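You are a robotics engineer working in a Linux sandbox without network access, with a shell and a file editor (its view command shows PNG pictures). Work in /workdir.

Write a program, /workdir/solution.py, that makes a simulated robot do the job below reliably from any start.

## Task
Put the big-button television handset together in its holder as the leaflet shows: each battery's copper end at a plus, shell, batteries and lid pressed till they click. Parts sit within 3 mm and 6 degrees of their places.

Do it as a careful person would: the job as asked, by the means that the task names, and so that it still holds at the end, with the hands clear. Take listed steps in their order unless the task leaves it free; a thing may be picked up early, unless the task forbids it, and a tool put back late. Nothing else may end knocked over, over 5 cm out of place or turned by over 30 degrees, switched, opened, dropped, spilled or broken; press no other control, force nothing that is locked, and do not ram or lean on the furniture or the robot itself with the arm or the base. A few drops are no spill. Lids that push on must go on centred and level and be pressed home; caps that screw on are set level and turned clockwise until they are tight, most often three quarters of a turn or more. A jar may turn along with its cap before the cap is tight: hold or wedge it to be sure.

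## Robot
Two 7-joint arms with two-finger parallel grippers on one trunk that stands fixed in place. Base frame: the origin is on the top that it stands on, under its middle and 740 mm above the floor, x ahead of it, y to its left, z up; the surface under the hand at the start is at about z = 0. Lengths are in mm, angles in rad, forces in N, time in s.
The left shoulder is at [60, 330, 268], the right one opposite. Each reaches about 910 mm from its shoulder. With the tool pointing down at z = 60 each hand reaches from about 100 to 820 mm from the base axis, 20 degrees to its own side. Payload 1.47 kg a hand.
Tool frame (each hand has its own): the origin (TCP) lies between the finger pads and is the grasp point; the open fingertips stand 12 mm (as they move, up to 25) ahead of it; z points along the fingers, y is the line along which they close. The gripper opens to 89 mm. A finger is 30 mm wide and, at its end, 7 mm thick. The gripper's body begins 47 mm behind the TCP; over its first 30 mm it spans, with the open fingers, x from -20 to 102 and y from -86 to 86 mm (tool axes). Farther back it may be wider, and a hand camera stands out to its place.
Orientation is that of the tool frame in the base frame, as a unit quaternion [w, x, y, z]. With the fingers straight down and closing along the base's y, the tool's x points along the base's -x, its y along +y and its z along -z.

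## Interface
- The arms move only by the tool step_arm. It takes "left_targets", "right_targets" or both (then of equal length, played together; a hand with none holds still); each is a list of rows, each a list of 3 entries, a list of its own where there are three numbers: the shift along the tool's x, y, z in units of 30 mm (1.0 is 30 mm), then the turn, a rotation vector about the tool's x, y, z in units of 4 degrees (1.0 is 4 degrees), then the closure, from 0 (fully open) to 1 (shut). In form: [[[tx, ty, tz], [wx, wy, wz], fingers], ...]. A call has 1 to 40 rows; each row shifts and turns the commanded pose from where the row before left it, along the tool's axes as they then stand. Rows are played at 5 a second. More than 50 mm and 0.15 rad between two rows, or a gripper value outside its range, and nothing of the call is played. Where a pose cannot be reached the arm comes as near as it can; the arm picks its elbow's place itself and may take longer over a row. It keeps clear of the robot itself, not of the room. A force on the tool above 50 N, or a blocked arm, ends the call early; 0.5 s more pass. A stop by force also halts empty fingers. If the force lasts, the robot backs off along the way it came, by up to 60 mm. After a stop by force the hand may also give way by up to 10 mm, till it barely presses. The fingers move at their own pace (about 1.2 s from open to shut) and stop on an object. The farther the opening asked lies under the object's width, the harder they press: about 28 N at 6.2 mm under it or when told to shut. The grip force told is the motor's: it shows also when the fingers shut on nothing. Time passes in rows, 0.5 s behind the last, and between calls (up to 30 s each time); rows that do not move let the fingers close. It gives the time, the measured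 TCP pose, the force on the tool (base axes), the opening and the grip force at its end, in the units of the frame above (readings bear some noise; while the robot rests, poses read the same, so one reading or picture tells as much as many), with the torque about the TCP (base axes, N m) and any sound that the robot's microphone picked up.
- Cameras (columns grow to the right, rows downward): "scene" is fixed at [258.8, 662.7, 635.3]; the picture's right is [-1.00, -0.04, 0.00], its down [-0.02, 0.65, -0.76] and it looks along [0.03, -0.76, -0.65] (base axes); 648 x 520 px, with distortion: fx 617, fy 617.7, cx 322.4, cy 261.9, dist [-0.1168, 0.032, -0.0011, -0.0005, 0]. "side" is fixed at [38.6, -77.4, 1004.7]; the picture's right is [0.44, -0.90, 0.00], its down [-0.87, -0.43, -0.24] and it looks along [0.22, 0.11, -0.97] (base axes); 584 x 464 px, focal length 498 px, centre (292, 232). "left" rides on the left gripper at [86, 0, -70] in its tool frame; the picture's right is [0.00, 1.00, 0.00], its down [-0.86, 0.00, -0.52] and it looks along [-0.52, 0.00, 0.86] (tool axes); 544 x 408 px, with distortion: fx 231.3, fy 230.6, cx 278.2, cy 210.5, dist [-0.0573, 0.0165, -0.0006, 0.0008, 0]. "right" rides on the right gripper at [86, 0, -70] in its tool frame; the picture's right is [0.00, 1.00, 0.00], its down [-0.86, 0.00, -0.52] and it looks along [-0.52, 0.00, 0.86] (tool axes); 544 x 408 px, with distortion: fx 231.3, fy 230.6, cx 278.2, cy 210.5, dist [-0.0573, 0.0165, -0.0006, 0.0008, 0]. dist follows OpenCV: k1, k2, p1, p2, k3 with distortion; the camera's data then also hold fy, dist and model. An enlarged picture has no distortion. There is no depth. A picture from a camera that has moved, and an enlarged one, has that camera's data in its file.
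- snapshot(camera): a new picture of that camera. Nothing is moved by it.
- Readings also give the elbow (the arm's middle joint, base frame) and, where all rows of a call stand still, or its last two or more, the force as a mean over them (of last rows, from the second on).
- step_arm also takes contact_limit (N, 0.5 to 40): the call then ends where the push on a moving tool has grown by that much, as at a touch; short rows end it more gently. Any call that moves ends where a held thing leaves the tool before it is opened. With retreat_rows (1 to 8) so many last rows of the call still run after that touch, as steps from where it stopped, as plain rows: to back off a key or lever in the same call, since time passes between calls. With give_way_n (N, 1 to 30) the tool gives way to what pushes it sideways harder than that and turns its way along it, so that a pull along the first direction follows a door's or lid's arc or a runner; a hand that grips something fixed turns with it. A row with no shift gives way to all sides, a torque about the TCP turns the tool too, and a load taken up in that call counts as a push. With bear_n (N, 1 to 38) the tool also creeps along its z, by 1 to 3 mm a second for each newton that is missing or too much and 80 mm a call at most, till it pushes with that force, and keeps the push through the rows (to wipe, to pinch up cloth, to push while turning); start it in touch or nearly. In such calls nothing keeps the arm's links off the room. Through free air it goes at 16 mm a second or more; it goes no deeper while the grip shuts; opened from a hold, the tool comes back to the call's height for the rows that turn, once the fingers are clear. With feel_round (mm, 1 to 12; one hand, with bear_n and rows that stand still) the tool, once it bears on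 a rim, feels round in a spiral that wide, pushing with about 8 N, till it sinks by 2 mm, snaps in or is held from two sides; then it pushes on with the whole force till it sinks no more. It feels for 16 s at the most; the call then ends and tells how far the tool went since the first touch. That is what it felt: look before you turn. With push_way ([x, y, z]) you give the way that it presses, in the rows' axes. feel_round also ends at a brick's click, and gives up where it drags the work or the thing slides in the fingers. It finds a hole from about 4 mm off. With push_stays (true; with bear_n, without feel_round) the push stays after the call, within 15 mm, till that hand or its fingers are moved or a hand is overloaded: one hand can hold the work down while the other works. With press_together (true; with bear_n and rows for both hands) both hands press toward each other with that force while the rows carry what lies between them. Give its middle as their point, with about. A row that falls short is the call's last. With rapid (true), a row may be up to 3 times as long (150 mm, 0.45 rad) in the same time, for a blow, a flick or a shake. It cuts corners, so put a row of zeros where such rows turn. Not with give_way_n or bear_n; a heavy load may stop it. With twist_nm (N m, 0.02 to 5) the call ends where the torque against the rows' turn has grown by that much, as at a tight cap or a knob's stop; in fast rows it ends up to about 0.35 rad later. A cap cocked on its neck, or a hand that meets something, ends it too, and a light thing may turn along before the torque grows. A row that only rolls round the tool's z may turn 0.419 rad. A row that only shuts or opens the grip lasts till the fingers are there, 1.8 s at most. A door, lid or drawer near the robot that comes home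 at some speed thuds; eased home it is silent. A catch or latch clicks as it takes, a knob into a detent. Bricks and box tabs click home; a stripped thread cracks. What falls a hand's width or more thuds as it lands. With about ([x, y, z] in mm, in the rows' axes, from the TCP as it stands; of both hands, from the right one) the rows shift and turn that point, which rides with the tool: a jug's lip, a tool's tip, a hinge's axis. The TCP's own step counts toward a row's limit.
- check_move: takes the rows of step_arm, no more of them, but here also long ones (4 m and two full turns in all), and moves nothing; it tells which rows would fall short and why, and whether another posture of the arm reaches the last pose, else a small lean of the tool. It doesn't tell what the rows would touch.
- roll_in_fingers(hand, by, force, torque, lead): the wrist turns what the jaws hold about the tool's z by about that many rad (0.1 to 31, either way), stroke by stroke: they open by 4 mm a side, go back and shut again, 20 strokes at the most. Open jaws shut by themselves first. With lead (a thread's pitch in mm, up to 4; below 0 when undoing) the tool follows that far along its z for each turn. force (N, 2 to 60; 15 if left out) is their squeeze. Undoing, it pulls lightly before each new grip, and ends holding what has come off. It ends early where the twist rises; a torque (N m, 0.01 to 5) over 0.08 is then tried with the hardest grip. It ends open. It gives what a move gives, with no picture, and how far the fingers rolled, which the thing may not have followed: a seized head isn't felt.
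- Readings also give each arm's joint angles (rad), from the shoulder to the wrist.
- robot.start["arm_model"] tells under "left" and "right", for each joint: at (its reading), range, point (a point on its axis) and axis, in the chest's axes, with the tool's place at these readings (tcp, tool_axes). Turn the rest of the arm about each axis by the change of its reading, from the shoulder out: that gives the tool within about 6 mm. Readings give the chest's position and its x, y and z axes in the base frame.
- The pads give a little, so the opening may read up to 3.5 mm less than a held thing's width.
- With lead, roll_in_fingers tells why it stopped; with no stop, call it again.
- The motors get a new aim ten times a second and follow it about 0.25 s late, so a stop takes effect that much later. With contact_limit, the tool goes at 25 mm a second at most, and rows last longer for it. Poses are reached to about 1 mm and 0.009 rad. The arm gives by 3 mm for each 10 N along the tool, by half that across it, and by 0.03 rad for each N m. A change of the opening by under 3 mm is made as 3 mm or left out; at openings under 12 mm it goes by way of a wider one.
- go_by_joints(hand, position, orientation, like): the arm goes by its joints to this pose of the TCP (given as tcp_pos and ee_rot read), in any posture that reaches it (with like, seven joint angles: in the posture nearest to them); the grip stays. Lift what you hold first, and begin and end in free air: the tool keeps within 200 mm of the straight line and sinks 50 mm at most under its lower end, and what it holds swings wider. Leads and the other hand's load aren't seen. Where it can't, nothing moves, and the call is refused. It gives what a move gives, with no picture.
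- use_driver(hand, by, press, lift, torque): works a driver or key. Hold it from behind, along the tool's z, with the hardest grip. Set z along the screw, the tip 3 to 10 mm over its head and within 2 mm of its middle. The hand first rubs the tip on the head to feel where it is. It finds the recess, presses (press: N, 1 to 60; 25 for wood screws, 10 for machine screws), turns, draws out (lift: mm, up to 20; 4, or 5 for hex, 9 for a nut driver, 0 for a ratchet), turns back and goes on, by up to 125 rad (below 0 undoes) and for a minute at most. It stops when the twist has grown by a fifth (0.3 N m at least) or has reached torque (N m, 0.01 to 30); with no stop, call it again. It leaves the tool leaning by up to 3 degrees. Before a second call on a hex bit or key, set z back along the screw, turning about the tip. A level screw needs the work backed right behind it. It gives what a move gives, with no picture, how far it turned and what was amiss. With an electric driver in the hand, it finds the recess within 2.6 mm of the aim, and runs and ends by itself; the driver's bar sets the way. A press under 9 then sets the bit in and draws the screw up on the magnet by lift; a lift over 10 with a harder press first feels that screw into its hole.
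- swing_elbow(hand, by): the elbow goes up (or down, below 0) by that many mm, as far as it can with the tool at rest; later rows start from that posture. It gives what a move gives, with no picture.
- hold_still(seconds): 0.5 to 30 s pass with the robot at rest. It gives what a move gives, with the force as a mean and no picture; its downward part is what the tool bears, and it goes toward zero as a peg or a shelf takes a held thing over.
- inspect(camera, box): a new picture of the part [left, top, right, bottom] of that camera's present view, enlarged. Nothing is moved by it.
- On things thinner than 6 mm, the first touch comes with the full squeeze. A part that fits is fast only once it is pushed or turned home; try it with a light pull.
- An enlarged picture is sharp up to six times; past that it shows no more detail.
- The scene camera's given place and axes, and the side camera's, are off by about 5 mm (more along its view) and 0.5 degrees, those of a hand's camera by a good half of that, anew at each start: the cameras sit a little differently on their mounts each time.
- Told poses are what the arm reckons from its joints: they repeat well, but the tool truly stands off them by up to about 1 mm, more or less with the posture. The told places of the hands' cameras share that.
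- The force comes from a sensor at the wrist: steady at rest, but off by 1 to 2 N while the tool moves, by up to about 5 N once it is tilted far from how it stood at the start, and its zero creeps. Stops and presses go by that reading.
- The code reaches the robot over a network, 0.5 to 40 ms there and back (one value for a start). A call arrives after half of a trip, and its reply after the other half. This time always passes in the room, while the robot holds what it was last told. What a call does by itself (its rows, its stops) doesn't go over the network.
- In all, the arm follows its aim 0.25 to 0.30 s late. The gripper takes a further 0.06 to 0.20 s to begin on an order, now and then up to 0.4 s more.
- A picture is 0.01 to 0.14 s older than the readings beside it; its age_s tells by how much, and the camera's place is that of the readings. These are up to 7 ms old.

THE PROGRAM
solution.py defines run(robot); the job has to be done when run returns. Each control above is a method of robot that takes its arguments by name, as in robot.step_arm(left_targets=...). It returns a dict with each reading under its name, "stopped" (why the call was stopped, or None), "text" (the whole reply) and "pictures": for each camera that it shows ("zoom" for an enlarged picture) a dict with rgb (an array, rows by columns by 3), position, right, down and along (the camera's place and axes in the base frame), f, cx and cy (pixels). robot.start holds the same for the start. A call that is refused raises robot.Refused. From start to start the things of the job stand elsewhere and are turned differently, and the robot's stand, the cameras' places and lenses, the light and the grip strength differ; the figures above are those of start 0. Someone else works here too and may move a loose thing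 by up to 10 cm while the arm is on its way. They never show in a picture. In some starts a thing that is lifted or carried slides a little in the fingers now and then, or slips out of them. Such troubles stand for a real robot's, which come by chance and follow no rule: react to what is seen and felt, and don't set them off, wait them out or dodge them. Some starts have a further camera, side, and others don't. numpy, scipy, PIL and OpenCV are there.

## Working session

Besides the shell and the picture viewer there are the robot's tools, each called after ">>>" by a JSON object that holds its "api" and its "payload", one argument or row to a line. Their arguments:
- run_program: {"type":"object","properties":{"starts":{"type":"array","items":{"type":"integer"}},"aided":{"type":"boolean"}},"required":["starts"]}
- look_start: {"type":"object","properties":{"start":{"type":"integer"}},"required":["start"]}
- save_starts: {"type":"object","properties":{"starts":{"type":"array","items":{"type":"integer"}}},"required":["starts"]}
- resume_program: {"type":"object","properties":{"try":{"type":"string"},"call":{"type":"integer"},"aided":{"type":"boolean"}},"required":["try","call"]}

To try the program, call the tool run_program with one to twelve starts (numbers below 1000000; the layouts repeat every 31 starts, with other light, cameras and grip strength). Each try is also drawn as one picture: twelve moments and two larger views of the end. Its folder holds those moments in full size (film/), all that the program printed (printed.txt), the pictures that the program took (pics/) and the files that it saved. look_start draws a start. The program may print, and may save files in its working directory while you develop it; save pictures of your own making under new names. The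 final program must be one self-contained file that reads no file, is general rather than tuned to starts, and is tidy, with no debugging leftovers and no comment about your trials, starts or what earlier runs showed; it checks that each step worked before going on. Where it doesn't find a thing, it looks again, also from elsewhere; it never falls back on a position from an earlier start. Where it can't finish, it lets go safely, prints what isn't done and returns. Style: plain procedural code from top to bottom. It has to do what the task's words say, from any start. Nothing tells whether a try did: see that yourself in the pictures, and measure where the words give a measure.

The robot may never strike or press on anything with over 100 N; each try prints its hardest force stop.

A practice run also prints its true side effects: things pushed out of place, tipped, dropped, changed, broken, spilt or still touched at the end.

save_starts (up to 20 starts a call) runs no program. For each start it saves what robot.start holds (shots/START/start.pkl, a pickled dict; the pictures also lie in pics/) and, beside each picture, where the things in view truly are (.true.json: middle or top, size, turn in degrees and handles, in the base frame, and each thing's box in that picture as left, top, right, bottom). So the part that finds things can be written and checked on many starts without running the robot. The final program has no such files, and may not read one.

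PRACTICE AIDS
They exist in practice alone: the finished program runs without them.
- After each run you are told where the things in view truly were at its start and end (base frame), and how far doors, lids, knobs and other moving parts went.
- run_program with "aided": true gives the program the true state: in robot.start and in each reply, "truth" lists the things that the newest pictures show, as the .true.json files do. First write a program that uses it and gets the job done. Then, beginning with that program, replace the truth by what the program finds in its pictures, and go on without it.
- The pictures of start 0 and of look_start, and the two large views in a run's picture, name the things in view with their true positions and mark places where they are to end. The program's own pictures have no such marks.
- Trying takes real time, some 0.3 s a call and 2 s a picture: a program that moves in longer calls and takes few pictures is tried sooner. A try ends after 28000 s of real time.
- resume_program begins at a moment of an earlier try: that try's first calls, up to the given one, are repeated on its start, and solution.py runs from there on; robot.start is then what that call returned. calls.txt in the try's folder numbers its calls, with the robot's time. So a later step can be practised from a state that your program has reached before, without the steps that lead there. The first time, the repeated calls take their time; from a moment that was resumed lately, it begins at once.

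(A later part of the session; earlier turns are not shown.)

```bash
cd /workdir; cat src/c_camera.py src/d_fit.py src/e_find.py
```

```text
# ---------------------------------------------------------------- pictures

def camera_pose(picture):
    axes = np.c_[picture["right"], picture["down"], picture["along"]]
    return twist(picture["position"], Rotation.from_matrix(axes).as_rotvec())


def tip_length(opening):
    """How far the fingertips stand ahead of the TCP."""
    return np.interp(opening, (27, 45, 62, 89), (25.3, 23.4, 20.6, 12.2))


def in_front(camera):
    """The fingers that stand in a hand camera's view, as a list of model and frame."""
    if camera not in SIDE:
        return []
    tip, gap = tip_length(job.now[camera + "_opening"]), job.now[camera + "_opening"] + 3
    fingers = [prism(oblong(33, thickness, 0, side * (gap + thickness) / 2), tip - back, 40)
               for side in (-1, 1) for thickness, back in ((7, -0.5), (13, 7), (40, 35))]
    return [(fingers + [prism(oblong(70, 170), -40, 60)], tool(camera))]


def prepared(picture, camera):
    """A picture with its camera's pose and lens, corrected by the calibration."""
    mount, lens = job.mount.get(camera, (np.eye(4), 1.0))
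    smooth = cv2.GaussianBlur(picture["rgb"].astype(np.float32), (0, 0), 1.0)
    return SimpleNamespace(
        rgb=picture["rgb"], smooth=smooth, grain=1.5 + 1.5 * np.median(norm(smooth[2:] - smooth[:-2], axis=2)),
        camera=camera, pose=camera_pose(picture) @ mount, dist=picture.get("dist"), in_front=in_front(camera),
        focal=lens * np.array([picture["f"], picture.get("fy", picture["f"])]),
        centre=np.array([picture["cx"], picture["cy"]]))


def project(picture, points):
    local = apply(inv(picture.pose), points)
    depth = np.maximum(local[..., 2], 1e-3)
    x, y = np.clip(local[..., 0] / depth, -2, 2), np.clip(local[..., 1] / depth, -2, 2)
    if picture.dist is not None:
        k1, k2, p1, p2, k3 = picture.dist
        r2 = x * x + y * y
        radial = 1 + r2 * (k1 + r2 * (k2 + r2 * k3))
        x, y = (x * radial + 2 * p1 * x * y + p2 * (r2 + 2 * x * x),
                y * radial + 2 * p2 * x * y + p1 * (r2 + 2 * y * y))
    return np.stack([x, y], -1) * picture.focal + picture.centre


def snapshot(camera):
    return prepared(job.robot.snapshot(camera=camera)["pictures"][camera], camera)


def hand_view(hand):
    """Where a hand's camera looks now, without a new picture."""
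    view = copy(job.first_views[hand])
    view.pose = tool(hand) @ job.first_views[hand].on_tool @ job.mount[hand][0]
    return view


def enlarge(view, point, span):
    """An enlarged picture, about span mm wide, of what the view shows round the point."""
    size = np.array(view.rgb.shape[1::-1])
    width = span * view.focal[0] / apply(inv(view.pose), point)[2]
    half = np.clip(width / size[0], 1 / 6, 0.9) * size / 2
    middle = np.clip(project(view, point), half, size - half)
    box = np.r_[middle - half, middle + half].round().astype(int).tolist()
    return prepared(job.robot.inspect(camera=view.camera, box=box)["pictures"]["zoom"], view.camera)

# ---------------------------------------------------------------- fitting models to pictures

def hidden(points, eye, model):
    """Which points a prism of the model hides from the eye; all in the model's frame."""
    out = np.zeros(len(points), bool)
    for solid in model:
        if solid.top > solid.bottom:
            start, end = apply(inv(solid.axes), points), apply(inv(solid.axes), eye)
            sides = np.roll(solid.corners, -1, 0) - solid.corners
            sides = sides[:, ::-1] * (1, -1) / norm(sides, axis=1)[:, None]
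            faces = np.vstack([np.c_[sides, np.zeros(len(sides))], (0, 0, 1), (0, 0, -1)])
            limits = np.r_[(sides * solid.corners).sum(1), solid.top, -solid.bottom] - 0.15
            slope = (end - start) @ faces.T + 1e-9
            crossing = (limits - start @ faces.T) / slope
            out |= np.where(slope < 0, crossing, 0).max(1) < np.where(slope > 0, crossing, 1).min(1)
    return out


def prism_edges(solid, eye):
    """Rows of point, outward normal across the line of sight and tint along the edges of a prism."""
    eye = apply(inv(solid.axes), eye)
    low, high = [np.c_[solid.corners, np.full(len(solid.corners), z)] for z in (solid.bottom, solid.top)]
    starts, ends = high, np.roll(high, -1, 0)
    if solid.top > solid.bottom:
        facing = np.cross(ends - high, eye - high)[:, 2] < 0
        upright = (facing != np.roll(facing, 1)) | (len(high) == 4)
        starts, ends = np.vstack([starts, low, low[upright]]), np.vstack([ends, np.roll(low, -1, 0), high[upright]])
    lengths = norm(ends - starts, axis=1)
    counts = np.ceil(np.minimum(lengths / 1.4, 2.2 * np.sqrt(lengths))).astype(int)
    parts = np.concatenate([(np.arange(count) + 1) / (count + 1) for count in counts])
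    along = np.repeat(ends - starts, counts, 0)
    points = np.repeat(starts, counts, 0) + parts[:, None] * along
    normals = np.cross(points - eye, along)
    outward = np.where((normals * (points - (low + high).mean(0) / 2)).sum(1) < 0, -1, 1)
    normals *= (outward / norm(normals, axis=1))[:, None]
    return np.c_[apply(solid.axes, points), normals @ solid.axes[:3, :3].T, np.tile(solid.tint, (len(points), 1))]


def visible_edges(picture, model, frame):
    eye = apply(inv(frame), picture.pose[:3, 3])
    edges = np.vstack([prism_edges(solid, eye) for solid in model])
    pixels = project(picture, apply(frame, edges[:, :3]))
    edges = edges[((pixels > 5) & (pixels < np.array(picture.rgb.shape[1::-1]) - 6)).all(1)]
    for other, place in [(model, frame), *picture.in_front]:
        points = apply(inv(place) @ frame, edges[:, :3])
        edges = edges[~hidden(points, apply(inv(place), picture.pose[:3, 3]), other)]
    return edges[:, :3], edges[:, 3:6], edges[:, 6:]


def sample(image, pixels):
    flat = pixels.reshape(len(pixels), -1, 2).astype(np.float32)
    return cv2.remap(image, flat, None, cv2.INTER_LINEAR, borderMode=cv2.BORDER_REPLICATE).reshape(
        *pixels.shape[:-1], 3)


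def contrast(change, tints):
    """The strength of edges from the change of colour across them (edge, trial, colour)."""
    tinted = np.maximum((change * tints[:, None]).sum(2), 0)
    return np.where(tints.any(1)[:, None], tinted, norm(change, axis=2))


def pixel_size(picture, frame):
    return norm(frame[:3, 3] - picture.pose[:3, 3]) / picture.focal[0]


def search(picture, model, frames, span):
    """Of the frames, each shifted level by up to span mm, the one whose edges show best; gives it and its score."""
    ticks = np.linspace(-span, span, 17)
    shifts = np.stack(np.meshgrid(ticks, ticks, [0]), -1).reshape(-1, 3)
    blur = max(span / 14 / pixel_size(picture, frames[0]), 1)
    image = cv2.GaussianBlur(picture.rgb.astype(np.float32), (0, 0), blur)
    best, most = frames[0], 0
    for frame in frames:
        points, normals, tints = visible_edges(picture, model, frame)
        if len(points) > 10:
            some = slice(None, None, len(points) // 150 + 1)
            points, normals = apply(frame, points[some]), normals[some] @ frame[:3, :3].T
            across = project(picture, points + 0.1 * normals) - project(picture, points)
            across *= (blur / norm(across, axis=1))[:, None]
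            pixels = project(picture, points[:, None] + shifts)
            change = sample(image, pixels - across[:, None]) - sample(image, pixels + across[:, None])
            strength = contrast(change, tints[some])
            scores = (strength / (strength + 10)).sum(0) / max(len(points), 70)
            if scores.max() > most:
                best, most = pose(shifts[scores.argmax()]) @ frame, scores.max()
    return best, most


def edge_offsets(picture, model, frame, reach):
    """For each edge point: how a twist of the frame moves it, and how far off the picture shows it (or nan)."""
    points, normals, tints = visible_edges(picture, model, frame)
    if len(points) == 0:
        return np.zeros((0, 7))
    pixels = project(picture, apply(frame, points))
    across = (project(picture, apply(frame, points + 0.01 * normals)) - pixels) * 100
    scale = norm(across, axis=1)
    across /= scale[:, None]
    count = int(np.clip(reach * np.median(scale), 3, 50))
    ticks = np.arange(-count - 1, count + 2)
    strips = (pixels[:, None, None] + ticks[:, None, None] * across[:, None, None]
              + np.arange(-2, 3)[:, None] * (across[:, ::-1] * (1, -1))[:, None, None])
    colours = sample(picture.smooth, strips).mean(2)
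    strength = contrast(colours[:, :-2] - colours[:, 2:], tints)
    peaks = (strength[:, 1:-1] >= np.maximum(strength[:, :-2], strength[:, 2:])) & (strength[:, 1:-1] > picture.grain)
    index = (peaks * np.sqrt(strength[:, 1:-1]) * np.exp(-(ticks[2:-2] / count) ** 2)).argmax(1)
    before, peak, after = [strength[np.arange(len(points)), index + k] for k in range(3)]
    offsets = ticks[index + 2] + (after - before) / np.maximum(2 * (2 * peak - before - after), 1e-6)
    return np.c_[normals, np.cross(points, normals), np.where(peaks.any(1), offsets / scale, np.nan)]


def fit(pictures, model, frame, freedom, reach=1.5):
    """Moves the frame till the model's edges lie on those in the pictures; gives it and the share that do.

    freedom is how far it may be off along (mm) and about (degrees) its own axes."""
    stiffness = (np.array(freedom) * np.repeat([1, np.pi / 180], 3)) ** -2.0
    close = max(0.25, 1.2 * max(pixel_size(picture, frame) for picture in pictures))
    moved = np.zeros(6)
    for within in np.geomspace(max(reach, 2 * close), 2 * close, 6):
        edges = np.vstack([edge_offsets(picture, model, frame, within) for picture in pictures])
        seen = edges[~np.isnan(edges[:, 6])]
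        if len(seen) < 20:
            return frame, 0.0
        levers, offsets, step = seen[:, :6], seen[:, 6], np.zeros(6)
        for spread in within * np.array([0.7, 0.5, 0.35, 0.35]):
            weights = (1 + ((offsets - levers @ step) / spread) ** 2) ** -2 / spread ** 2 / 4
            step = np.linalg.solve(levers.T * weights @ levers + np.diag(stiffness),
                                   levers.T * weights @ offsets - stiffness * moved)
        frame, moved = frame @ twist(step[:3], step[3:]), moved + step
    return frame, (abs(offsets - levers @ step) < close).sum() / max(len(edges), 70)

# ---------------------------------------------------------------- finding things

def height_of(part):
    """The height in its own frame at which a part shows its colour."""
    return 0.0 if part.model is BATTERY else min(part.model[0].top + 2, 20)


def on_level(view, pixels, z):
    """The points at height z that the view shows at these pixels."""
    matrix = np.vstack([np.c_[np.diag(view.focal), view.centre], (0, 0, 1)])
    lens = np.zeros(5) if view.dist is None else np.array(view.dist, float)
    rays = cv2.undistortPoints(np.array(pixels, float).reshape(-1, 1, 2), matrix, lens)[:, 0]
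    rays = np.c_[rays, np.ones(len(rays))] @ view.pose[:3, :3].T
    return view.pose[:3, 3] + rays * ((z - view.pose[2, 3]) / np.minimum(rays[:, 2:], -0.05))


def in_work_area(view, point):
    """Whether a point lies on the table before the leaflet and is not behind the fingers."""
    for model, frame in view.in_front:
        if hidden(apply(inv(frame), [point]), apply(inv(frame), view.pose[:3, 3]), model)[0]:
            return False
    if job.bench is None:
        return norm(point) < 1000
    if min(norm(point[:2] - column) for column in SHOULDER.values()) < 75:
        return False
    x, y, _ = apply(inv(job.bench), point)
    return -460 < x < 400 and -380 < y < (330 if x < -200 else 175 if x < 245 else 135)


def colour_masks(view, part):
    """Where the view has about the part's colour, at several thresholds."""
    white = np.median(view.smooth[:250].reshape(-1, 3), 0).astype(np.float32)
    hue, saturation, value = cv2.split(cv2.cvtColor(view.rgb / white, cv2.COLOR_RGB2HSV))
    if part.colour is not None:
        return [(abs(wrap(hue - part.colour[0])) < 13) & (saturation > share * part.colour[1])
                for share in (0.5, 0.75, 0.9)]
    bands = [(0, high) for high in (0.45, 0.55, 0.65, 0.75)]
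    if part.trail:
        bands += [(low, low + 0.33) for low in (0.3, 0.37, 0.44, 0.52, 0.6)]
    return [(saturation < 0.28) & (low < value) & (value < high) for low, high in bands]


def has_colour(view, part, frame):
    """Whether the view shows a small part's colour where that part would be."""
    inside = (visible_edges(view, part.model, frame)[0] + (0, 0, height_of(part))) / 2
    columns, rows = project(view, apply(frame, inside)).astype(int).T
    return len(inside) > 30 and np.any(colour_masks(view, part), 0)[rows, columns].mean() > 0.5


def patches(view, part):
    """Frames of the patches in the view that have about the part's colour and size, the likeliest first."""
    found = []
    for mask in colour_masks(view, part):
        for contour in cv2.findContours(mask.astype(np.uint8), cv2.RETR_LIST, cv2.CHAIN_APPROX_SIMPLE)[0]:
            if cv2.contourArea(contour, True) < -6:
                outline = on_level(view, contour, part.rest + height_of(part))[:, :2].astype(np.float32)
                centre, size, angle = cv2.minAreaRect(outline)
                misfit = abs((np.sort(size)[::-1] - part.patch) / (9 + 0.14 * part.patch)).max()
                filled = cv2.contourArea(outline) / (size[0] * size[1] + 1)
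                if misfit < 1 and filled > 0.55 and in_work_area(view, np.array([*centre, part.rest])):
                    found.append((misfit - filled, pose((*centre, part.rest), angle + 90 * (size[0] < size[1]))))
    frames = []
    for misfit, frame in sorted(found, key=lambda entry: entry[0]):
        if all(norm(frame[:3, 3] - other[:3, 3]) > 9 for other in frames):
            frames.append(frame)
    return frames


def along_sight(picture, point, z):
    """The point at height z that the picture shows in the same spot as the given one."""
    eye = picture.pose[:3, 3]
    return eye + (point - eye) * (z - eye[2]) / (point[2] - eye[2])


def lying(picture, part, frame, z, roll=0.0, pitch=0.0):
    """The frame of a part that shows where the given one does, but lies at that height and tilt."""
    middle = (0, 0, height_of(part))
    tilted = pose(along_sight(picture, apply(frame, middle), z + middle[2]), yaw_of(frame), pitch)
    return tilted @ twist(turn=(np.radians(roll), 0, 0)) @ inv(pose(middle))


def plain_lies(picture, part, frame):
    """The ways in which a part that is laid out or set down may lie, each with its freedom."""
    ways = [(z, 0) for z in {part.rest, part.foot}]
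    if part.model is BATTERY:
        ways += [(13.25, 0), (9.9, 12.7), (9.9, -12.7)]
    depth = 5 if part is job.shell else 0.15
    return [(lying(picture, part, frame, z, 0, slope), (5, 5, depth + bool(slope), 0.01, 0.1 + bool(slope), 10))
            for z, slope in ways]


def stray_lies(picture, part, frame):
    """The ways in which a part that has fallen may lie, each with its freedom."""
    roll, pitch = np.minimum(900 / part.patch[::-1], 25) * (part.model is not BATTERY, 1)
    tilts = set(product((0, roll, -roll), (0, pitch, -pitch)))
    levels = (0, 12, 24, 42) if job.back.seated else (0, 12, 24)
    if part.button:
        tilts |= {(180, 0), *[tilt for angle in (68, -68, 120, -120) for tilt in ((angle, 0), (0, angle))]}
        levels = (0, 19)
    frames = [frame] + [lying(picture, part, frame, part.foot + z, *tilt) for z, tilt in product(levels, tilts)]
    return [(frame, (6, 6, 10, roll + 0.01, pitch, 15)) for frame in frames]


def match(pictures, part, frame, turns, span):
    """The best fit of a part that lies within span mm of the frame, turned about so far; gives frame and share."""
    def likeliest(lies):
        found = []
        for lie, freedom in lies(pictures[0], part, frame):
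            middle = pose(apply(lie, (0, 0, height_of(part))))
            frames = [middle @ pose(yaw=turn) @ inv(middle) @ lie for turn in turns]
            found.append((*search(pictures[0], part.model, frames, span), freedom))
        return sorted(found, key=lambda entry: -entry[1])[:14]

    fits = [fit(pictures, part.model, found, freedom, 2.2) for found, _, freedom in likeliest(plain_lies)]
    for found, _, freedom in likeliest(stray_lies) if part.trail else []:
        found, _ = fit(pictures, part.model, found, freedom, 2.2 + 0.02 * part.patch[0])
        found, share = fit(pictures, part.model, found, freedom, 2.2)
        fits.append((found, share - 0.05))
    return max(fits, key=lambda entry: entry[1])


def identify(view, part, patch, slack=0):
    """Fits the part to an enlarged picture of a patch, or of what lies near it; gives its frame and share."""
    span = 7 + 0.02 * part.patch[0] + slack
    picture = enlarge(view, apply(patch, (0, 0, height_of(part))), 1.2 * part.patch[0] + 26 + 2 * span)
    if part.model is BATTERY:
        return max((match([picture], part, patch @ pose(yaw=turn) @ pose((5, 0, 0)), range(-12, 13, 4), span)
                    for turn in (0, 180)), key=lambda entry: entry[1])
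    turns = range(0, part.symmetry, 10)
    if not part.button:
        skews = range(-15, 16, 3) if slack else range(-6, 7, 2)
        turns = [turn + skew for turn in range(0, part.symmetry, 180) for skew in skews]
    return match([picture], part, patch, turns, span)
```

```bash
cd /workdir; cat src/f_look.py src/g_work.py src/h_main.py
```

```text
def level(frame):
    return pose((*frame[:2, 3], 0), yaw_of(frame))


def search_views():
    """Views in which to look for the holder: those of the start, then new ones from high up."""
    yield from [job.first_views[name] for name in ("scene", "right", "left", "side") if name in job.first_views]
    for way in (-45, 0, 45):
        for hand in SIDE:
            yaw = way * SIDE[hand]
            go(hand, hand_pose((*(SHOULDER[hand] + 380 * pose(yaw=yaw)[:2, 0]), 330), yaw), 330)
            yield snapshot(hand)
            yield snapshot("scene")


def shell_in(view):
    """The front shell's frame as the view shows it, or None."""
    for patch in patches(view, job.shell)[:3]:
        frame, share = identify(view, job.shell, patch)
        if share > 0.5:
            return frame
    return None


def find_holder():
    for view in search_views():
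        frame = shell_in(view)
        if frame is not None:
            job.bench = level(frame)
            return
    raise Unfinished("the front shell was not found")


def close_ups(part, frame, span=0):
    """Enlarged pictures of a part that is taken to be at that frame."""
    span = max(span, min(part.patch[0] + 40, 110))
    return [enlarge(hand_view(job.hand), apply(frame, (*spot, height_of(part))), span) for spot in part.spots]


def shell_model():
    """What there is to see of the front shell."""
    return [hole for hole, part in zip(HOLES, job.parts) if not part.seated] + RIM + POSTS


def calibrate(hand):
    """Finds how the hand's camera really sits, and the shell's true place, from views of the shell."""
    job.mount[hand] = (np.eye(4), 1.0)
    model, middle = shell_model(), pose((0, 0, 17))
    out = job.bench[:2, 3] - SHOULDER[hand]
    shots = []
    for wound, distance, sight in ((40, 260, (-0.3, 0, 1)), (100, 170, (-0.6, 0.35, 1)), (200, 170, (-0.5, -0.3, 1)),
                                   (150, 220, (-0.2, 0.3, 1))):
        yaw = np.degrees(np.arctan2(out[1], out[0])) + SIDE[hand] * wound
        views = [viewpoint(apply(job.bench, (0, 0, 17)), distance, yaw + turn, 0, sight)
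                 for turn in (0, 15, -15, 30, -30, 45, -45)]
        go(hand, min(views, key=lambda frame: max(strain(hand, frame), 10)), 100)
        if not shots and len(job.mount) == 1:
            seen = shell_in(snapshot(hand))
            job.bench = job.bench if seen is None else level(seen)
        pictures = close_ups(job.shell, job.bench)
        frame, _ = search(pictures[0], model, [job.bench], 8)
        frame, share = fit(pictures, model, frame, (5, 5, 5, 1, 1, 2), 2.5)
        if share > 0.5:
            shots.append((pictures, frame))
    if len(shots) < 2:
        del job.mount[hand]
        return

    def misfit(x):
        errors = [x / (3, 3, 4, 0.4, 0.4, 0.4, 0.5, 50, 50, 0.7, 50)]
        for pictures, frame in shots:
            seen = inv(pictures[0].pose) @ frame @ middle
            seen[2, 3] *= 1 + x[6] / 100
            error = inv(job.bench @ pose(x[7:10], x[10]) @ middle) @ pictures[0].pose @ twist(
                x[:3], np.radians(x[3:6])) @ seen
            errors += [error[:3, 3] / 0.2, np.degrees(turn_of(error)) / (0.2, 0.2, 0.06)]
        return np.concatenate(errors)

    job.bench = level(job.bench)
    x = least_squares(misfit, np.zeros(11)).x
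    job.mount[hand] = (twist(x[:3], np.radians(x[3:6])), 1 + x[6] / 100)
    job.shell.place = job.bench = job.bench @ pose(x[7:10], x[10])


def use(hand):
    """Makes this the working hand."""
    if hand != job.hand:
        park(OTHER[hand])
        job.hand = hand


def calibrate_hands():
    """Calibrates the camera of each hand that reaches the holder, the nearer one last."""
    for hand in sorted(SIDE, key=lambda hand: -norm(job.bench[:2, 3] - SHOULDER[hand])):
        if min(strain(hand, job.bench @ hand_pose((0, 0, 100), yaw)) for yaw in range(0, 360, 90)) < 10:
            use(hand)
            calibrate(hand)
    if not job.mount:
        raise Unfinished("no hand's camera shows the front shell")
    if job.hand not in job.mount:
        use(*job.mount)


def pick_out(view, part, guesses):
    """The frame at which the view shows a missing part, at a patch or near one of the guesses, or None."""
    def is_new(frame):
        return all(norm(frame[:3, 3] - other.place[:3, 3]) > 7 for other in job.parts if other.place is not None)

    spots = [patch for patch in patches(view, part)
             if is_new(patch) and (part.trail or (abs(apply(inv(job.bench), patch[:3, 3])[:2]) > (111, 41)).any())]
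    best, most = None, 0.58
    for spot, slack in [*product(spots[:4], [0]), *product(guesses, [6])]:
        frame, share = identify(view, part, spot, slack)
        if share > most and is_new(frame) and (part.patch[0] > 100 or has_colour(view, part, frame)):
            best, most = frame, share
        if most > 0.72:
            break
    return best


def blind(frame, point):
    """Whether the robot's mast hides the point from the camera of a hand at that pose."""
    return hidden(np.array([point]), apply(frame, CAMERA), MAST)[0]


def look_down(point, distance, heading):
    """Has the working hand look down on the point, along the heading if that is easy; tells whether it can."""
    def cost(frame):
        return effort(job.hand, frame) + 10 * abs(np.sin(np.radians(yaw_of(frame) - heading)))

    job.closure[job.hand] = 0.0
    views = [viewpoint(point, distance, heading + turn, lean) for turn in range(0, 360, 30) for lean in (15, 0, -15)]
    for view in sorted(views, key=cost):
        if strain(job.hand, view) < 100 and not blind(view, point) and in_reach(job.hand, view, 100):
            return go(job.hand, view, 100)
    return False


def survey(part):
    """Makes sure, from close by, of a part that has been found astray; forgets its trail if it lies as if set down."""
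    frame, part.place = part.place, None
    if look_down(apply(frame, (0, 0, height_of(part))), 125 + 0.5 * part.patch[0], yaw_of(frame) + 90):
        frame, share = identify(hand_view(job.hand), part, frame)
        if share > 0.55:
            part.place = frame
            if frame[2, 2] > 0.9999 and min(abs(frame[2, 3] - z) for z in (part.rest, part.foot)) < 0.5:
                part.trail = []


def look_for(part):
    """Looks where a part may have fallen, then over the table from one place after another, till it shows."""
    across = yaw_of(job.bench) + 90
    looks = [(apply(job.bench, (*spot, 0)), 340, across, []) for spot in (
        (0, -120), (0, 60), (-190, -20), (190, -60), (-170, -170), (60, -220), (-200, 130), (0, 0))]
    if part.trail:
        middle = np.mean([frame[:3, 3] for frame in part.trail], 0)
        guesses = [] if part.colour or part.button else part.trail
        looks = [(middle, 220 + 0.4 * part.patch[0], heading, guesses) for heading in (across, across + 90)] + looks
    for point, distance, heading, guesses in looks:
        if not look_down(point, distance, heading):
            continue
        view = snapshot(job.hand)
        for other in job.parts:
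            if other.place is None:
                other.place = pick_out(view, other, guesses if other is part else [])
        if part.place is not None and part.trail:
            survey(part)
        if part.place is not None:
            return
    if part.trail:
        raise Unfinished(f"the {part.name} was not found")
    lose(part, [job.bench])
    look_for(part)


def lose(part, frames):
    """Notes that a part may have fallen near those frames."""
    part.place, part.trail = None, []
    for frame in frames:
        spot = raised(level(frame), part.foot + 15)
        if all(norm(spot[:3, 3] - other[:3, 3]) > 12 for other in part.trail):
            part.trail.append(spot)

# ---------------------------------------------------------------- taking parts

# A way of taking a part is the hand, its turn against the part and its slant: how far it leans, is set off along the
# fingers' width and is turned off the square. A part that is taken at a slant is set down and taken anew.
SLANTS = sorted((60 * any(slant) + np.dot(np.abs(slant), (1.3, 1, 1)), slant)
                for slant in product((0, 22, -22, 35, -35), (0, 11, -11), (0, 25, -25)))


def grip(part, turn, lean=0, aside=0, skew=0):
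    """The hand's pose in the frame of a part that it takes."""
    dip = min(part.patch[turn % 180 // 90] / 2, 15) * np.tan(np.radians(abs(lean)))
    fingertips = hand_pose((part.handle, 0, part.tips + max(dip - 1.9, 0)), turn + skew, lean)
    return fingertips @ pose((aside, 0, -tip_length(part.widths[turn % 180])))


def surroundings(part):
    """The models and frames of the things that stand about a part."""
    things = [(other.model, other.place) for other in job.parts
              if other.name != part.name and other.place is not None]
    if part.model is BATTERY and 12.5 < part.place[2, 3] < 14 and not part.trail:
        things.append((PEGS, part.place))
    return things + [(BENCH + POSTS, job.bench)]


def covered(points, things):
    """The share of the points that lie in or under one of the things."""
    return np.any([hidden(apply(inv(frame), points), apply(inv(frame), (0, 0, 1e5)), model)
                   for model, frame in things], 0).mean()


def crowding(part, frame, width):
    """How badly other things stand in the way of the fingers that come down on a part from that hand pose."""
    shares = []
    for margin in (0, 4):
        edge = (width + part.play) / 2 + margin
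        fingers = [(x, side * y, tip_length(width) - back) for x in np.linspace(-16 - margin, 16 + margin, 9)
                   for side in (-1, 1) for y, back in ((width / 2 + 1, 0), (edge, 0), (edge + 7, 0), (edge + 12, 10))]
        shares.append(covered(apply(frame, fingers), surroundings(part)))
    return 150 * (shares[0] > 0) + 400 * shares[0] + 200 * shares[1]


def best_way(part):
    """The best way of taking a part and, where it fits several ways round, the best seat."""
    seats = [part.seat @ pose(yaw=turn) for turn in range(0, 360, part.symmetry)]
    if part.model is LID:
        seats = [min(seats, key=lambda seat: norm(turn_of(inv(part.base.place @ seat) @ part.place)))]
    best, least = None, np.inf
    for (awkwardness, slant), axis, half in product(SLANTS, part.widths, part.faces):
        if awkwardness - 40 > least or (slant[2] and not part.button):
            continue
        start = part.place @ grip(part, axis + half, *slant)
        failures = [(20, 60)[way[2] == slant] for way in part.failed if way[1] % 180 == axis]
        hindrance = (awkwardness + crowding(part, start, part.widths[axis]) + 0.6 * part.widths[axis] + sum(failures)
                     + 100 * blind(raised(start, 35), part.place[:3, 3]))
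        for hand, seat in product(job.mount, seats):
            way, end = (hand, axis + half, slant), part.base.place @ seat @ grip(part, axis + half)
            cost = (hindrance + effort(hand, start) + strain(hand, end) + 60 * (hand != job.hand)
                    + 0.08 * abs(winding(hand, start) - winding(hand, end))
                    + 80 * part.failed.count(way) + 1000 * (way in part.barred) - 40 * (way == part.way))
            if cost < least:
                best, least = (way, seat), cost
    return best


def plan(part):
    """Settles the way of taking a part. One that lies far back shows that the leaflet ends short of it."""
    x, y, _ = apply(inv(job.bench), part.place[:3, 3])
    if y > 160:
        job.leaflet_end = np.clip(x + 25, job.leaflet_end, -175)
    for _ in range(40):
        part.way, part.seat = best_way(part)
        hand, part.turn, part.slant = part.way
        part.grip, part.width = grip(part, part.turn, *part.slant), part.widths[part.turn % 180]
        use(hand)
        straighten(hand)
        job.closure[hand] = 1 - (part.width + 20) / 89
        if in_reach(hand, raised(part.place @ part.grip, 35), CROSSING, part.place @ part.grip):
            return
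        part.barred.append(part.way)


def hover(frame, opening):
    """Takes the empty hand to where its camera shows what lies under that pose."""
    job.closure[job.hand] = 1 - opening / 89
    return go(job.hand, raised(frame, 35), CROSSING)


def locate(part):
    """Takes a close look at a loose part and tells whether it is still there."""
    frame, share = match(close_ups(part, part.place), part, part.place, (-4, 0, 4), 7)
    if share > 0.45:
        part.place = frame
    else:
        part.failed.append(part.way)
        lose(part, [part.place])
    return part.place is not None


def holding(part):
    """Whether the fingers, told to shut, stand at the part's width."""
    set_opening(job.hand, 0)
    return abs(job.now[job.hand + "_opening"] - part.width) < 3


def grasp(part):
    """Comes down on a part with open fingers and shuts them; tells whether they hold it."""
    hand, goal = job.hand, part.place @ part.grip
    deeper = 2 if part.trail else 0
    job.closure[hand] = 1 - (part.width + part.play) / 89
    if creep(hand, backed(goal, -deeper), backed(goal, 14)) > part.shallow + 2 * deeper:
        return False
    squared = part.place @ pose(yaw=part.slant[2])
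    part.held = inv(goal) @ squared
    part.held[[0, 2], 3] = (inv(tool(hand)) @ squared)[[0, 2], 3]
    job.load = part
    return holding(part)


def let_go(part):
    set_opening(job.hand, max(job.now[job.hand + "_opening"], part.width) + 8)
    part.held = job.load = None
    lift(job.hand, 30)


def pick_up(part):
    """Takes a part that has been found; tells whether that worked."""
    plan(part)
    if not (part.button or part.trail) and hover(part.base.place @ part.seat @ grip(part, part.turn), 60):
        measure_base(part)
    if hover(part.place @ part.grip, part.width + 20):
        if not (part.trail or (locate(part) and best_way(part)[0] == part.way)):
            return False
        if grasp(part):
            return True
        let_go(part)
        lose(part, [part.place])
    part.failed.append(part.way)
    return False


def free_spot(part):
    """A place on the bare table where the part is easy to set down and to take."""
    things = surroundings(part)
    room = [(x, y, 1 - part.foot) for x, y in product(*[np.linspace(-1, 1, 9) * (size / 2 + 30) for size in part.patch])]
    options = []
    for x, y in product(np.arange(-200, 80 - part.patch[0] / 2, 20), range(-190, 31, 20)):
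        spot = pose(apply(job.bench, (x, y, part.foot)), yaw_of(part.place))
        cost = 2000 * covered(apply(spot, room), things) + 0.05 * norm((spot - part.place)[:2, 3])
        for turn in range(0, 360, 45 if part.tipping else 360):
            frame, again = spot @ pose(yaw=turn, pitch=part.tipping), spot @ pose(yaw=turn) @ grip(part, part.turn)
            options.append((cost + effort(job.hand, frame @ part.grip) + strain(job.hand, again), frame))
    return min(options, key=lambda option: option[0])[1]


def set_down(part):
    """Sets the held part down on the bare table; if it has been lost, notes where."""
    hand, place = job.hand, free_spot(part)
    goal = place @ inv(part.held)
    if holding(part):
        go(hand, raised(goal, 15), CROSSING)
    if holding(part):
        creep(hand, raised(goal, -5))
        part.place, part.trail = pose((*(tool(hand) - goal)[:2, 3], 0)) @ place, []
    else:
        lose(part, [frame @ part.held for frame in (*job.way, tool(hand)) if norm((frame - tool(hand))[:3, 3]) < 75])
    part.way = None
    part.failed.clear()
    part.barred.clear()
    let_go(part)


def turn_over(part):
    """Takes a tumbled button by the sides of its flange and sets it down a good way nearer to upright."""
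    stem, side = part.place[:3, 2], int(abs(part.place[2, 1]) < abs(part.place[2, 0]))
    across = np.cross(stem, (0, 0, 1))
    if len(part.model[0].corners) == 4:
        across = np.copysign(1, across @ part.place[:3, side]) * part.place[:3, side]
    flange = pose(apply(part.place, (0, 0, 6.6)), np.degrees(np.arctan2(-across[0], across[1])))
    stand_in = copy(part)
    vars(stand_in).update(place=flange, widths={0: part.patch[side]}, handle=-4, tips=-4, foot=10, shallow=0, play=10,
                          faces=(0,), tipping=50)
    if pick_up(stand_in):
        set_down(stand_in)
    lose(part, stand_in.trail or [stand_in.place])


# ---------------------------------------------------------------- putting parts in

def sits_well(part):
    """Looks at the held part and tells whether it still sits in the fingers as it was taken."""
    frame = tool(job.hand) @ part.held
    along, across = np.roll((2, 0.4), part.turn % 180 // 90)
    seen, share = fit(close_ups(part, frame), part.model, frame, (along, across, 0.1, 0.2, 0.2, 0.2), 2)
    return share > 0.3 and norm(seen[:3, 3] - frame[:3, 3]) < 1.8


def measure_base(part):
    """Brings the place of what the part goes into up to date, if the camera shows enough of it."""
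    base = part.base
    pictures = close_ups(part, base.place @ part.seat, 120)
    for picture in pictures:
        picture.in_front += [(other.model, other.place) for other in job.parts if other.seated and other.base is base]
        if part.held is not None:
            picture.in_front.append((part.model, tool(job.hand) @ part.held))
    model = shell_model() if base is job.shell else base.model
    frame, share = fit(pictures, model, base.place, (1.5, 1.5, 0.3, 0.02, 0.02, 0.4), 2)
    if share > 0.4:
        base.place = frame


def lower_in(part):
    """Lowers the held part into its seat, feeling for it if need be; tells whether it got there."""
    if part.button:
        measure_base(part)
    hand, goal = job.hand, part.base.place @ part.seat @ inv(part.held)
    if creep(hand, raised(goal, part.release), raised(goal, part.entry + 2)) > part.leeway:
        bear(hand, 6, 5, feel_round=3)
    return tool(hand)[2, 3] - goal[2, 3] - part.release < part.leeway + 0.4


def in_seat(part):
    """Whether a part lies in its seat, or near enough to it to be pressed home."""
    error, slack = inv(part.base.place @ part.seat) @ part.place, 1.8 if part.press else 1
    return norm(error[:3, 3]) < 2.8 * slack and abs(wrap(yaw_of(error), part.symmetry)) < 4.5 and error[2, 2] > 0.985


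def shows_seated(part):
    """Whether the camera, from where it is, shows a part in its seat."""
    seat = part.base.place @ part.seat
    part.place, share = fit(close_ups(part, seat), part.model, seat, (2, 2, 0.3, 0.3, 0.3, 3), 2.5)
    if share < (0.4 if part.press else 0.6) or not in_seat(part):
        lose(part, [*part.trail, seat])
    return part.place is not None


def put_in(part):
    """Carries the held part to its seat, lets go of it there and looks at it; if it won't go in, sets it down."""
    clicks = job.clicks
    above = raised(part.base.place @ part.seat, part.entry + 5) @ inv(part.held)
    if go(job.hand, above, CROSSING) and sits_well(part) and (lower_in(part) or job.clicks > clicks):
        let_go(part)
    else:
        set_down(part)
        if part.place is not None:
            return
    hover(part.base.place @ part.seat @ part.grip, part.width + 24)
    shows_seated(part)


def press_home(part, clicks):
    """Presses on a part with shut fingers; tells whether more than so many clicks have been heard by then."""
    hand = job.hand
    top = min((hand_pose(apply(part.place, (0, 0, part.press + 24.3)), yaw_of(part.place) + turn)
               for turn in (0, 180)), key=lambda frame: effort(hand, frame))
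    set_opening(hand, 0)
    if go(hand, raised(top, 12), CROSSING):
        creep(hand, raised(top, -2))
        for force in (12, 22, 30, 38):
            bear(hand, force, 8)
            if job.clicks > clicks:
                break
        lift(hand, 30)
    return job.clicks > clicks


# ---------------------------------------------------------------- the job

def begin(robot):
    job.robot, job.now = robot, dict(robot.start)
    job.mount, job.closure, job.bench, job.hand, job.clicks = {}, {"left": 0.0, "right": 0.0}, None, None, 0
    job.leaflet_end, job.load = -300, None
    job.aim = {hand: tool(hand) for hand in SIDE}
    job.shell = thing("front shell", HOLES, None, (196, 56), spots=[(-45, 0), (45, 0)])
    job.parts = handset_parts(job.shell)
    job.back = job.parts[9]
    job.first_views = {name: prepared(picture, name) for name, picture in robot.start["pictures"].items()}
    for hand in SIDE:
        job.first_views[hand].on_tool = inv(tool(hand)) @ job.first_views[hand].pose


def assemble(part):
    """Takes a part and puts it in; one that lies askew or is hard to get at is first set down in the clear."""
    clicks, presses = job.clicks, 0
    for _ in range(16):
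        if part.place is None:
            look_for(part)
        if in_seat(part) and presses < 2:
            if part.press is None or press_home(part, clicks):
                part.place = part.base.place @ part.seat if part.press else part.place
                part.trail, part.seated = [], True
                return
            presses += 1
            lose(part, [part.place])
        elif part.button and part.place[2, 2] < 0.6:
            turn_over(part)
        elif pick_up(part):
            presses = 0
            if part.trail or any(part.slant):
                set_down(part)
            else:
                put_in(part)
    raise Unfinished(f"the {part.name} would not go in")


def check_buttons(buttons):
    """Looks the buttons over, since putting in one may have nudged another, and sees to any that is out of place."""
    for heading in (90, 0, 45):
        if buttons and look_down(apply(job.bench, (0, 0, 25)), 190, yaw_of(job.bench) + heading):
            buttons = [part for part in buttons if not shows_seated(part)]
    for part in buttons:
        part.seated = False
        assemble(part)


def plus_ahead(picture, seat):
    """How much brighter the cross stroke of a plus shows at a battery seat's +x end than at the other, -1 to 1."""
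    strokes = [[(end * x, y, -5.25) for y in (-3, -2, 2, 3)] for end in (1, -1) for x in np.linspace(13.5, 16.5, 9)]
    ahead, behind = sample(picture.smooth, project(picture, apply(seat, strokes))).mean((1, 2)).reshape(2, -1).max(1)
    return (ahead - behind) / (ahead + behind)


def read_marks(batteries):
    """Turns each battery's seat so that the copper end comes to lie at the plus that is printed in the bay."""
    bay = apply(job.back.place, (-49.5, 0, 9))
    for heading in (90, 0, 45):
        if look_down(bay, 150, yaw_of(job.bench) + heading):
            picture = enlarge(hand_view(job.hand), bay, 80)
            readings = [plus_ahead(picture, job.back.place @ part.seat) for part in batteries]
            if min(np.abs(readings)) > 0.1:
                for part, reading in zip(batteries, readings):
                    part.seat = part.seat @ pose(yaw=180 * (reading < 0))
                return
    raise Unfinished("the plus marks could not be read")


def withdraw():
    """Sets down what is held and takes the hand clear."""
    if job.load:
        set_down(job.load)
    if job.hand:
        park(job.hand)


def run(robot):
    begin(robot)
    *buttons, board, back, first_battery, second_battery, lid = job.parts
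    try:
        find_holder()
        calibrate_hands()
        for part in buttons:
            assemble(part)
        check_buttons(buttons)
        assemble(board)
        assemble(back)
        read_marks([first_battery, second_battery])
        assemble(first_battery)
        assemble(second_battery)
        assemble(lid)
        print("The handset is put together.")
    except (Unfinished, robot.Refused) as trouble:
        print(f"Stopped: {trouble}. Not fitted:", ", ".join(part.name for part in job.parts if not part.seated))
    withdraw()
```

```bash
cd /workdir; cat src/x_debug.py; cat lg.sh; cat ins.py; cat rs.py; cat drop.py drop_o.py drop_b.py; cat mk.sh; ls runs | tail -30
```

```text
# ======== development only
import pickle,time,sys
np.set_printoptions(precision=2,suppress=True,linewidth=170)
_log=open('log.txt','w'); _n=[0]; _calls=[0]
def log(*a): print(f"[{_calls[0]} {job.now['time_s']:.0f}s]",*a,file=_log,flush=True)
def fs(f):
    return f"({f[0,3]:.2f},{f[1,3]:.2f},{f[2,3]:.2f} y{yaw_of(f):.2f} t{np.degrees(np.arcsin(f[2,0])):.1f},{np.degrees(np.arcsin(f[2,1])):.1f})"
def fb(f): return fs(f if job.bench is None else inv(job.bench)@f)
_fit=fit; _quiet=[False]
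def _show(who,pictures,model,frame,f,sh,extra=None):
    _n[0]+=1
    name=next((k for k,v in globals().items() if v is model),'shell')
    log(f'fit#{_n[0]}',who,name,f'{sh:.2f}',fb(f),'d',fs(inv(frame)@f))
    ims=[]
    for p in pictures:
        im=(np.clip(p.rgb[:,:,::-1]/255*1.3,0,1)**0.7*255).astype(np.uint8).copy()
        pts=visible_edges(p,model,f)[0]
        for u in project(p,apply(f,pts)): cv2.circle(im,tuple(np.round(u*4).astype(int).tolist()),3,(0,255,255),-1,cv2.LINE_AA,2)
        ims.append(im)
    if extra is not None: pickle.dump(([{**{k:v for k,v in vars(p).items() if k not in('smooth','rgb')},'png':cv2.imencode('.png',p.rgb)[1]} for p in pictures],name,model,frame,extra,f,job.bench,tool(job.hand or 'left')),open(f'fit{_n[0]:03d}.pkl','wb'))
    cv2.imwrite(f'fit{_n[0]:03d}.jpg',np.hstack(ims))
def fit(pictures,model,frame,freedom,reach=1.5):
    f,sh=_fit(pictures,model,frame,freedom,reach)
    if not _quiet[0]: _show(sys._getframe(1).f_code.co_name,pictures,model,frame,f,sh,(freedom,reach) if SAVE else None)
    return f,sh
_match=match
def match(pictures,part,frame,turns,span):
    _quiet[0]=True; f,sh=_match(pictures,part,frame,turns,span); _quiet[0]=False
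    _show(sys._getframe(1).f_code.co_name.replace('<genexpr>','identify')+'*'*bool(part.trail),pictures,part.model,frame,f,sh,(part.name,list(turns),span,job.back.seated) if part.trail or SAVE else None)
    return f,sh
class _Robot:
    def __init__(s,r): s.r=r; s.start=r.start; s.Refused=r.Refused
    def __getattr__(s,k):
        def f(**a):
            r=getattr(s.r,k)(**a); _calls[0]+=1
            if k not in('inspect','snapshot','check_move'):
                h=a.get('hand') or ('left' if 'left_targets' in a else 'right' if 'right_targets' in a else job.hand); job.now.update(r)
                o={x:y for x,y in a.items() if 'targets' not in x}
                ex={x:y for x,y in r.items() if not x.startswith(('left','right','chest','head','stop')) and x not in('text','pictures','time_s','stopped','truth')}
                fr=sys._getframe(1); names=[]
                while fr and len(names)<5: names.append(fr.f_code.co_name); fr=fr.f_back
                log(k[:4],h[0],'/'.join(n for n in names if n not in('call','play','w'))[:24],len(a.get(h+'_targets',[])),fb(tool(h)),'F',np.round(r[h+'_force'],1),'o',r[h+'_opening'],"J%.1f,%.1f,%.1f"%tuple(r[h+'_joint angles'][:3]),o or '',(r['stopped'] or '').split('; the comm')[0],str(ex or '').replace('\n',' '))
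            return r
        return f
def _wrap(name):
    g=globals()[name]
    def w(*a,**k):
        if name=='pick_up' and not a[0].tipping: save_state()
        r=g(*a,**k)
        if name=='go' and not r: log('GO FAILED',a[0],fb(a[1]),'at',fb(tool(a[0])),np.round(job.now[a[0]+'_joint angles'],2))
        if name=='calibrate' and a[0] in job.mount: m=job.mount[a[0]]; log('mount',m[0][:3,3],np.degrees(turn_of(m[0])),round(m[1],4),'bench',fs(job.bench))
        if name=='plan': log('==== plan',a[0].name,job.hand,a[0].turn,a[0].slant,'TIP' if a[0].tipping else 'TRAIL' if a[0].trail else '',fb(a[0].place))
        if name in('locate','grasp','sits_well','lower_in','shows_seated') and not r:
            log('!!!! FAILED',name,a[0].name); say(name[:4],a[0])
        if name=='go' and not r and not QUIET: print(_calls[0],'go',str(job.now['stopped']).split('): ')[-1][4:16],end='; ')
        if name=='set_down': say('tip' if a[0].tipping else 'down',a[0])
        return r
    globals()[name]=w
def save_state():
    fv={k:{a:(b if a not in('rgb','smooth') else getattr(b,'shape',b)) for a,b in vars(v).items()} for k,v in job.first_views.items()}
    pickle.dump(dict(mount=job.mount,closure=job.closure,aim=job.aim,bench=job.bench,hand=job.hand,le=job.leaflet_end,fv=fv,parts=[{k:getattr(p,k) for k in('place','seated','seat','trail','failed','way','barred')} for p in [job.shell]+job.parts]),open(f'state{_calls[0]:04d}.pkl','wb'))
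def load_state(robot,S):
    job.robot,job.now=robot,dict(robot.start)
    job.shell=thing("front shell", HOLES, None, (196, 56), spots=[(-45, 0), (45, 0)]); job.parts=handset_parts(job.shell)
    job.back=job.parts[9]; job.clicks=0; job.load=None; job.leaflet_end=S.get('le',-300)
    for k in('mount','closure','aim','bench','hand'): setattr(job,k,S[k])
    job.first_views={k:SimpleNamespace(**{**v,'rgb':np.zeros(v['rgb'],np.uint8)}) for k,v in S['fv'].items()}
    for p,d in zip([job.shell]+job.parts,S['parts']): vars(p).update(d); p.failed=list(p.failed); p.barred=list(p.barred)
SAVE=False; QUIET=False
def say(what,part): print(what,end=' ') if QUIET else print(_calls[0],what,part.name.replace(' button',''),end='; ')
for _k in('go','calibrate','plan','pick_up','locate','grasp','sits_well','lower_in','shows_seated','set_down'): _wrap(_k)
_pa=plus_ahead
def plus_ahead(p,s):
    r=_pa(p,s); log('plus',r); cv2.imwrite('plus.jpg',p.rgb[:,:,::-1]); return r
_ir=in_reach
def in_reach(h,g,*a):
    r=_ir(h,g,*a)
    if not r: log('no reach',sys._getframe(1).f_code.co_name,h,fb(g))
    return r
_hc=has_colour
def has_colour(v,p,f):
    r=_hc(v,p,f)
    if not r: log('no colour',p.name,fb(f))
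    return r
_run=run
def run(robot): _run(_Robot(robot))
#!/bin/bash
# lg.sh run from to [width]
awk -v a=$2 -v b=$3 '/^\[/{split(substr($1,2),x," "); n=x[1]+0} n>=a&&n<=b&&/^\[/' runs/$1/log.txt | sed -E "s/step //; s/\{.contact_limit.: 4(.0)?\}//; s/stopped in row ([0-9]+) \([a-z]+ hand\): the force on the tool changed.*/TOUCH \1/; s/\/assem[a-z]*//; s/ +/ /g" | cut -c1-${4:-150}
import sys,re
for run in sys.argv[1:]:
    out=[];cur=None
    for l in open(f'runs/{run}/log.txt'):
        if '==== plan' in l:
            m=re.search(r'plan (.*) (left|right) (\d+)',l); cur=[m[1].split()[0][:4]+m[2][0]+m[3]]; out.append(cur)
        elif cur is None: continue
        elif 'feel_round' in l: cur.append('FEEL'+('' if 'it sank' in l else '?'))
        elif 'fit#' in l and 'sits_well' in l:
            m=re.search(r'sits_well \w+ ([\d.]+).* d \(([-\d.]+),([-\d.]+)',l); cur.append(f'h{float(m[2]):.1f},{float(m[3]):.1f}')
        elif 'fit#' in l and 'measure_base' in l:
            m=re.search(r'measure_base \w+ ([\d.]+).* d \(([-\d.]+),([-\d.]+)',l); cur.append(f'b{m[1][1:]}')
        elif 'fit#' in l and 'shows_seated' in l:
            m=re.search(r'shows_seated \w+ ([\d.]+).* d \(([-\d.]+),([-\d.]+),([-\d.]+) y([-\d.]+)',l); cur.append(f'p{float(m[2]):.1f},{float(m[3]):.1f},{float(m[5]):.0f}d')
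        elif 'snap' in l: cur.append('snap'+(re.search(r"bear_n': (\d+)",l) or [0,''])[1])
    print(run,' | '.join(' '.join(c) for c in out))
"""rs.py RUN CALL [body.py]: build a solution that resumes from a saved state"""
import sys,base64,subprocess,glob
run,call=sys.argv[1],int(sys.argv[2])
S=base64.b64encode(open(f'runs/{run}/state{call:04d}.pkl','rb').read()).decode()
body=open(sys.argv[3]).read() if len(sys.argv)>3 else ''
open('/tmp/extra.py','w').write(f'''
import base64
def begin(robot):
    load_state(robot,pickle.loads(base64.b64decode("{S}")))
    _calls[0]={call}; job.now.setdefault('time_s',0); call("hold_still",seconds=0.5)
def find_holder(): pass
def calibrate_hands(): pass
_as0=assemble
def assemble(part):
    if not part.seated: _as0(part)
_cb=check_buttons; _rm=read_marks
def check_buttons(b):
    if not job.parts[8].seated and not SKIP: _cb(b)
def read_marks(b):
    if not SKIP or not READ: _rm(b)
SKIP=False; READ=False
'''+body)
subprocess.run(['./mk.sh','/tmp/extra.py'])

import random
_drop={}; _play=play; _assemble=assemble
def play(hand,frames,**o):
    if _drop and job.closure[hand]==1 and frames is getattr(job,'way',None) and sys._getframe(3).f_code.co_name=='put_in':
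        part,d=_drop.pop('it')
        dense=[frames[0]]
        for f in frames[1:]: dense+=line(dense[-1],f,4)
        i=next(k for k,f in enumerate(dense) if norm((f-dense[-1])[:2,3])<=d and f[2,3]>=min(CROSSING,dense[-1][2,3])-1)
        a=path(hand,[f for f in (raised(job.aim[hand],CROSSING-job.aim[hand][2,3]),dense[i])]); b=line(dense[i],dense[min(i+10,len(dense)-1)],24)[:2]
        fr=a+b; rows=rows_through(hand,fr)
        while len(rows)>38: call('step_arm',**{hand+'_targets':rows[:10]}); rows=rows[10:]
        for r in rows[-len(b)-1:]: r[2]=1-(part.width+12)/89
        call('step_arm',**{hand+'_targets':rows}); job.aim[hand]=tool(hand); set_opening(hand,0)
        log('#### DROP',part.name,d,fb(dense[i]@part.held)); print('|',part.name[:3]+part.name.split()[1][:3],_calls[0],end=': ')
        return {'stopped':'dropped'}
    return _play(hand,frames,**o)
def assemble(part):
    rng=random.Random(int(abs(job.bench[0,3]*1e5))+len(part.name)*7+[p.name for p in job.parts].index(part.name))
    if part.name in DROPS: _drop['it']=(part,rng.uniform(*DROPS[part.name]))
    _assemble(part)
DROPS={n:(15,90) for n in('first rocker','second rocker','big button','orange button','green button','yellow button','blue button','circuit board','back shell','first battery','second battery','battery lid')}
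DROPS['round button']=(20,200)
QUIET=True

import random
_drop={}; _play=play; _assemble=assemble
def play(hand,frames,**o):
    if _drop and job.closure[hand]==1 and frames is getattr(job,'way',None) and sys._getframe(3).f_code.co_name=='put_in':
        part,d=_drop.pop('it')
        dense=[frames[0]]
        for f in frames[1:]: dense+=line(dense[-1],f,4)
        i=next(k for k,f in enumerate(dense) if norm((f-dense[-1])[:2,3])<=d and f[2,3]>=min(CROSSING,dense[-1][2,3])-1)
        a=path(hand,[f for f in (raised(job.aim[hand],CROSSING-job.aim[hand][2,3]),dense[i])]); b=line(dense[i],dense[min(i+10,len(dense)-1)],24)[:2]
        fr=a+b; rows=rows_through(hand,fr)
        while len(rows)>38: call('step_arm',**{hand+'_targets':rows[:10]}); rows=rows[10:]
        for r in rows[-len(b)-1:]: r[2]=1-(part.width+12)/89
        call('step_arm',**{hand+'_targets':rows}); job.aim[hand]=tool(hand); set_opening(hand,0)
        log('#### DROP',part.name,d,fb(dense[i]@part.held)); print('|',part.name[:3]+part.name.split()[1][:3],_calls[0],end=': ')
        return {'stopped':'dropped'}
    return _play(hand,frames,**o)
def assemble(part):
    rng=random.Random(int(abs(job.bench[0,3]*1e5))+len(part.name)*7+[p.name for p in job.parts].index(part.name))
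    if part.name in DROPS: _drop['it']=(part,rng.uniform(*DROPS[part.name]))
    _assemble(part)
DROPS={n:(15,90) for n in('first rocker','second rocker','big button','orange button','green button','yellow button','blue button','circuit board','back shell','first battery','second battery','battery lid')}
DROPS['round button']=(20,200)
QUIET=True
DROPS={k:v for k,v in DROPS.items() if k in ('circuit board','back shell','first battery','second battery','battery lid')}

import random
_drop={}; _play=play; _assemble=assemble
def play(hand,frames,**o):
    if _drop and job.closure[hand]==1 and frames is getattr(job,'way',None) and sys._getframe(3).f_code.co_name=='put_in':
        part,d=_drop.pop('it')
        dense=[frames[0]]
        for f in frames[1:]: dense+=line(dense[-1],f,4)
        i=next(k for k,f in enumerate(dense) if norm((f-dense[-1])[:2,3])<=d and f[2,3]>=min(CROSSING,dense[-1][2,3])-1)
        a=path(hand,[f for f in (raised(job.aim[hand],CROSSING-job.aim[hand][2,3]),dense[i])]); b=line(dense[i],dense[min(i+10,len(dense)-1)],24)[:2]
        fr=a+b; rows=rows_through(hand,fr)
        while len(rows)>38: call('step_arm',**{hand+'_targets':rows[:10]}); rows=rows[10:]
        for r in rows[-len(b)-1:]: r[2]=1-(part.width+12)/89
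        call('step_arm',**{hand+'_targets':rows}); job.aim[hand]=tool(hand); set_opening(hand,0)
        log('#### DROP',part.name,d,fb(dense[i]@part.held)); print('|',part.name[:3]+part.name.split()[1][:3],_calls[0],end=': ')
        return {'stopped':'dropped'}
    return _play(hand,frames,**o)
def assemble(part):
    rng=random.Random(int(abs(job.bench[0,3]*1e5))+len(part.name)*7+[p.name for p in job.parts].index(part.name))
    if part.name in DROPS: _drop['it']=(part,rng.uniform(*DROPS[part.name]))
    _assemble(part)
DROPS={n:(15,90) for n in('first rocker','second rocker','big button','orange button','green button','yellow button','blue button','circuit board','back shell','first battery','second battery','battery lid')}
DROPS['round button']=(20,200)
QUIET=True
for _k in ('circuit board','back shell','first battery','second battery','battery lid'): DROPS.pop(_k)
#!/bin/bash
cd /workdir; cat $(ls src/[a-w]*_*.py | LC_ALL=C sort) > clean.py
if [ "$1" = clean ]; then cp clean.py solution.py; else cat clean.py src/x_debug.py $1 > solution.py; fi
python -c "import ast;ast.parse(open('solution.py').read())" && wc -l clean.py
016_start14
016_start2
016_start9
017_start14
017_start25
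017_start26
018_start11
018_start14
018_start15
018_start16
019_start11
019_start15
020_start11
020_start15
021_start12
021_start14
021_start2
021_start22
021_start6
021_start9
022_start14
023_start14
024_start22
025_start22
026_start12
026_start13
026_start14
026_start18
026_start20
026_start28
```

```bash
cd /workdir; python ins.py runs/026_start18 runs/026_start14 runs/026_start28 2>&1 | cut -c1-200 | head -80
```

```text
Traceback (most recent call last):
  File "/workdir/ins.py", line 4, in <module>
    for l in open(f'runs/{run}/log.txt'):
             ~~~~^^^^^^^^^^^^^^^^^^^^^^^
FileNotFoundError: [Errno 2] No such file or directory: 'runs/runs/026_start18/log.txt'
```

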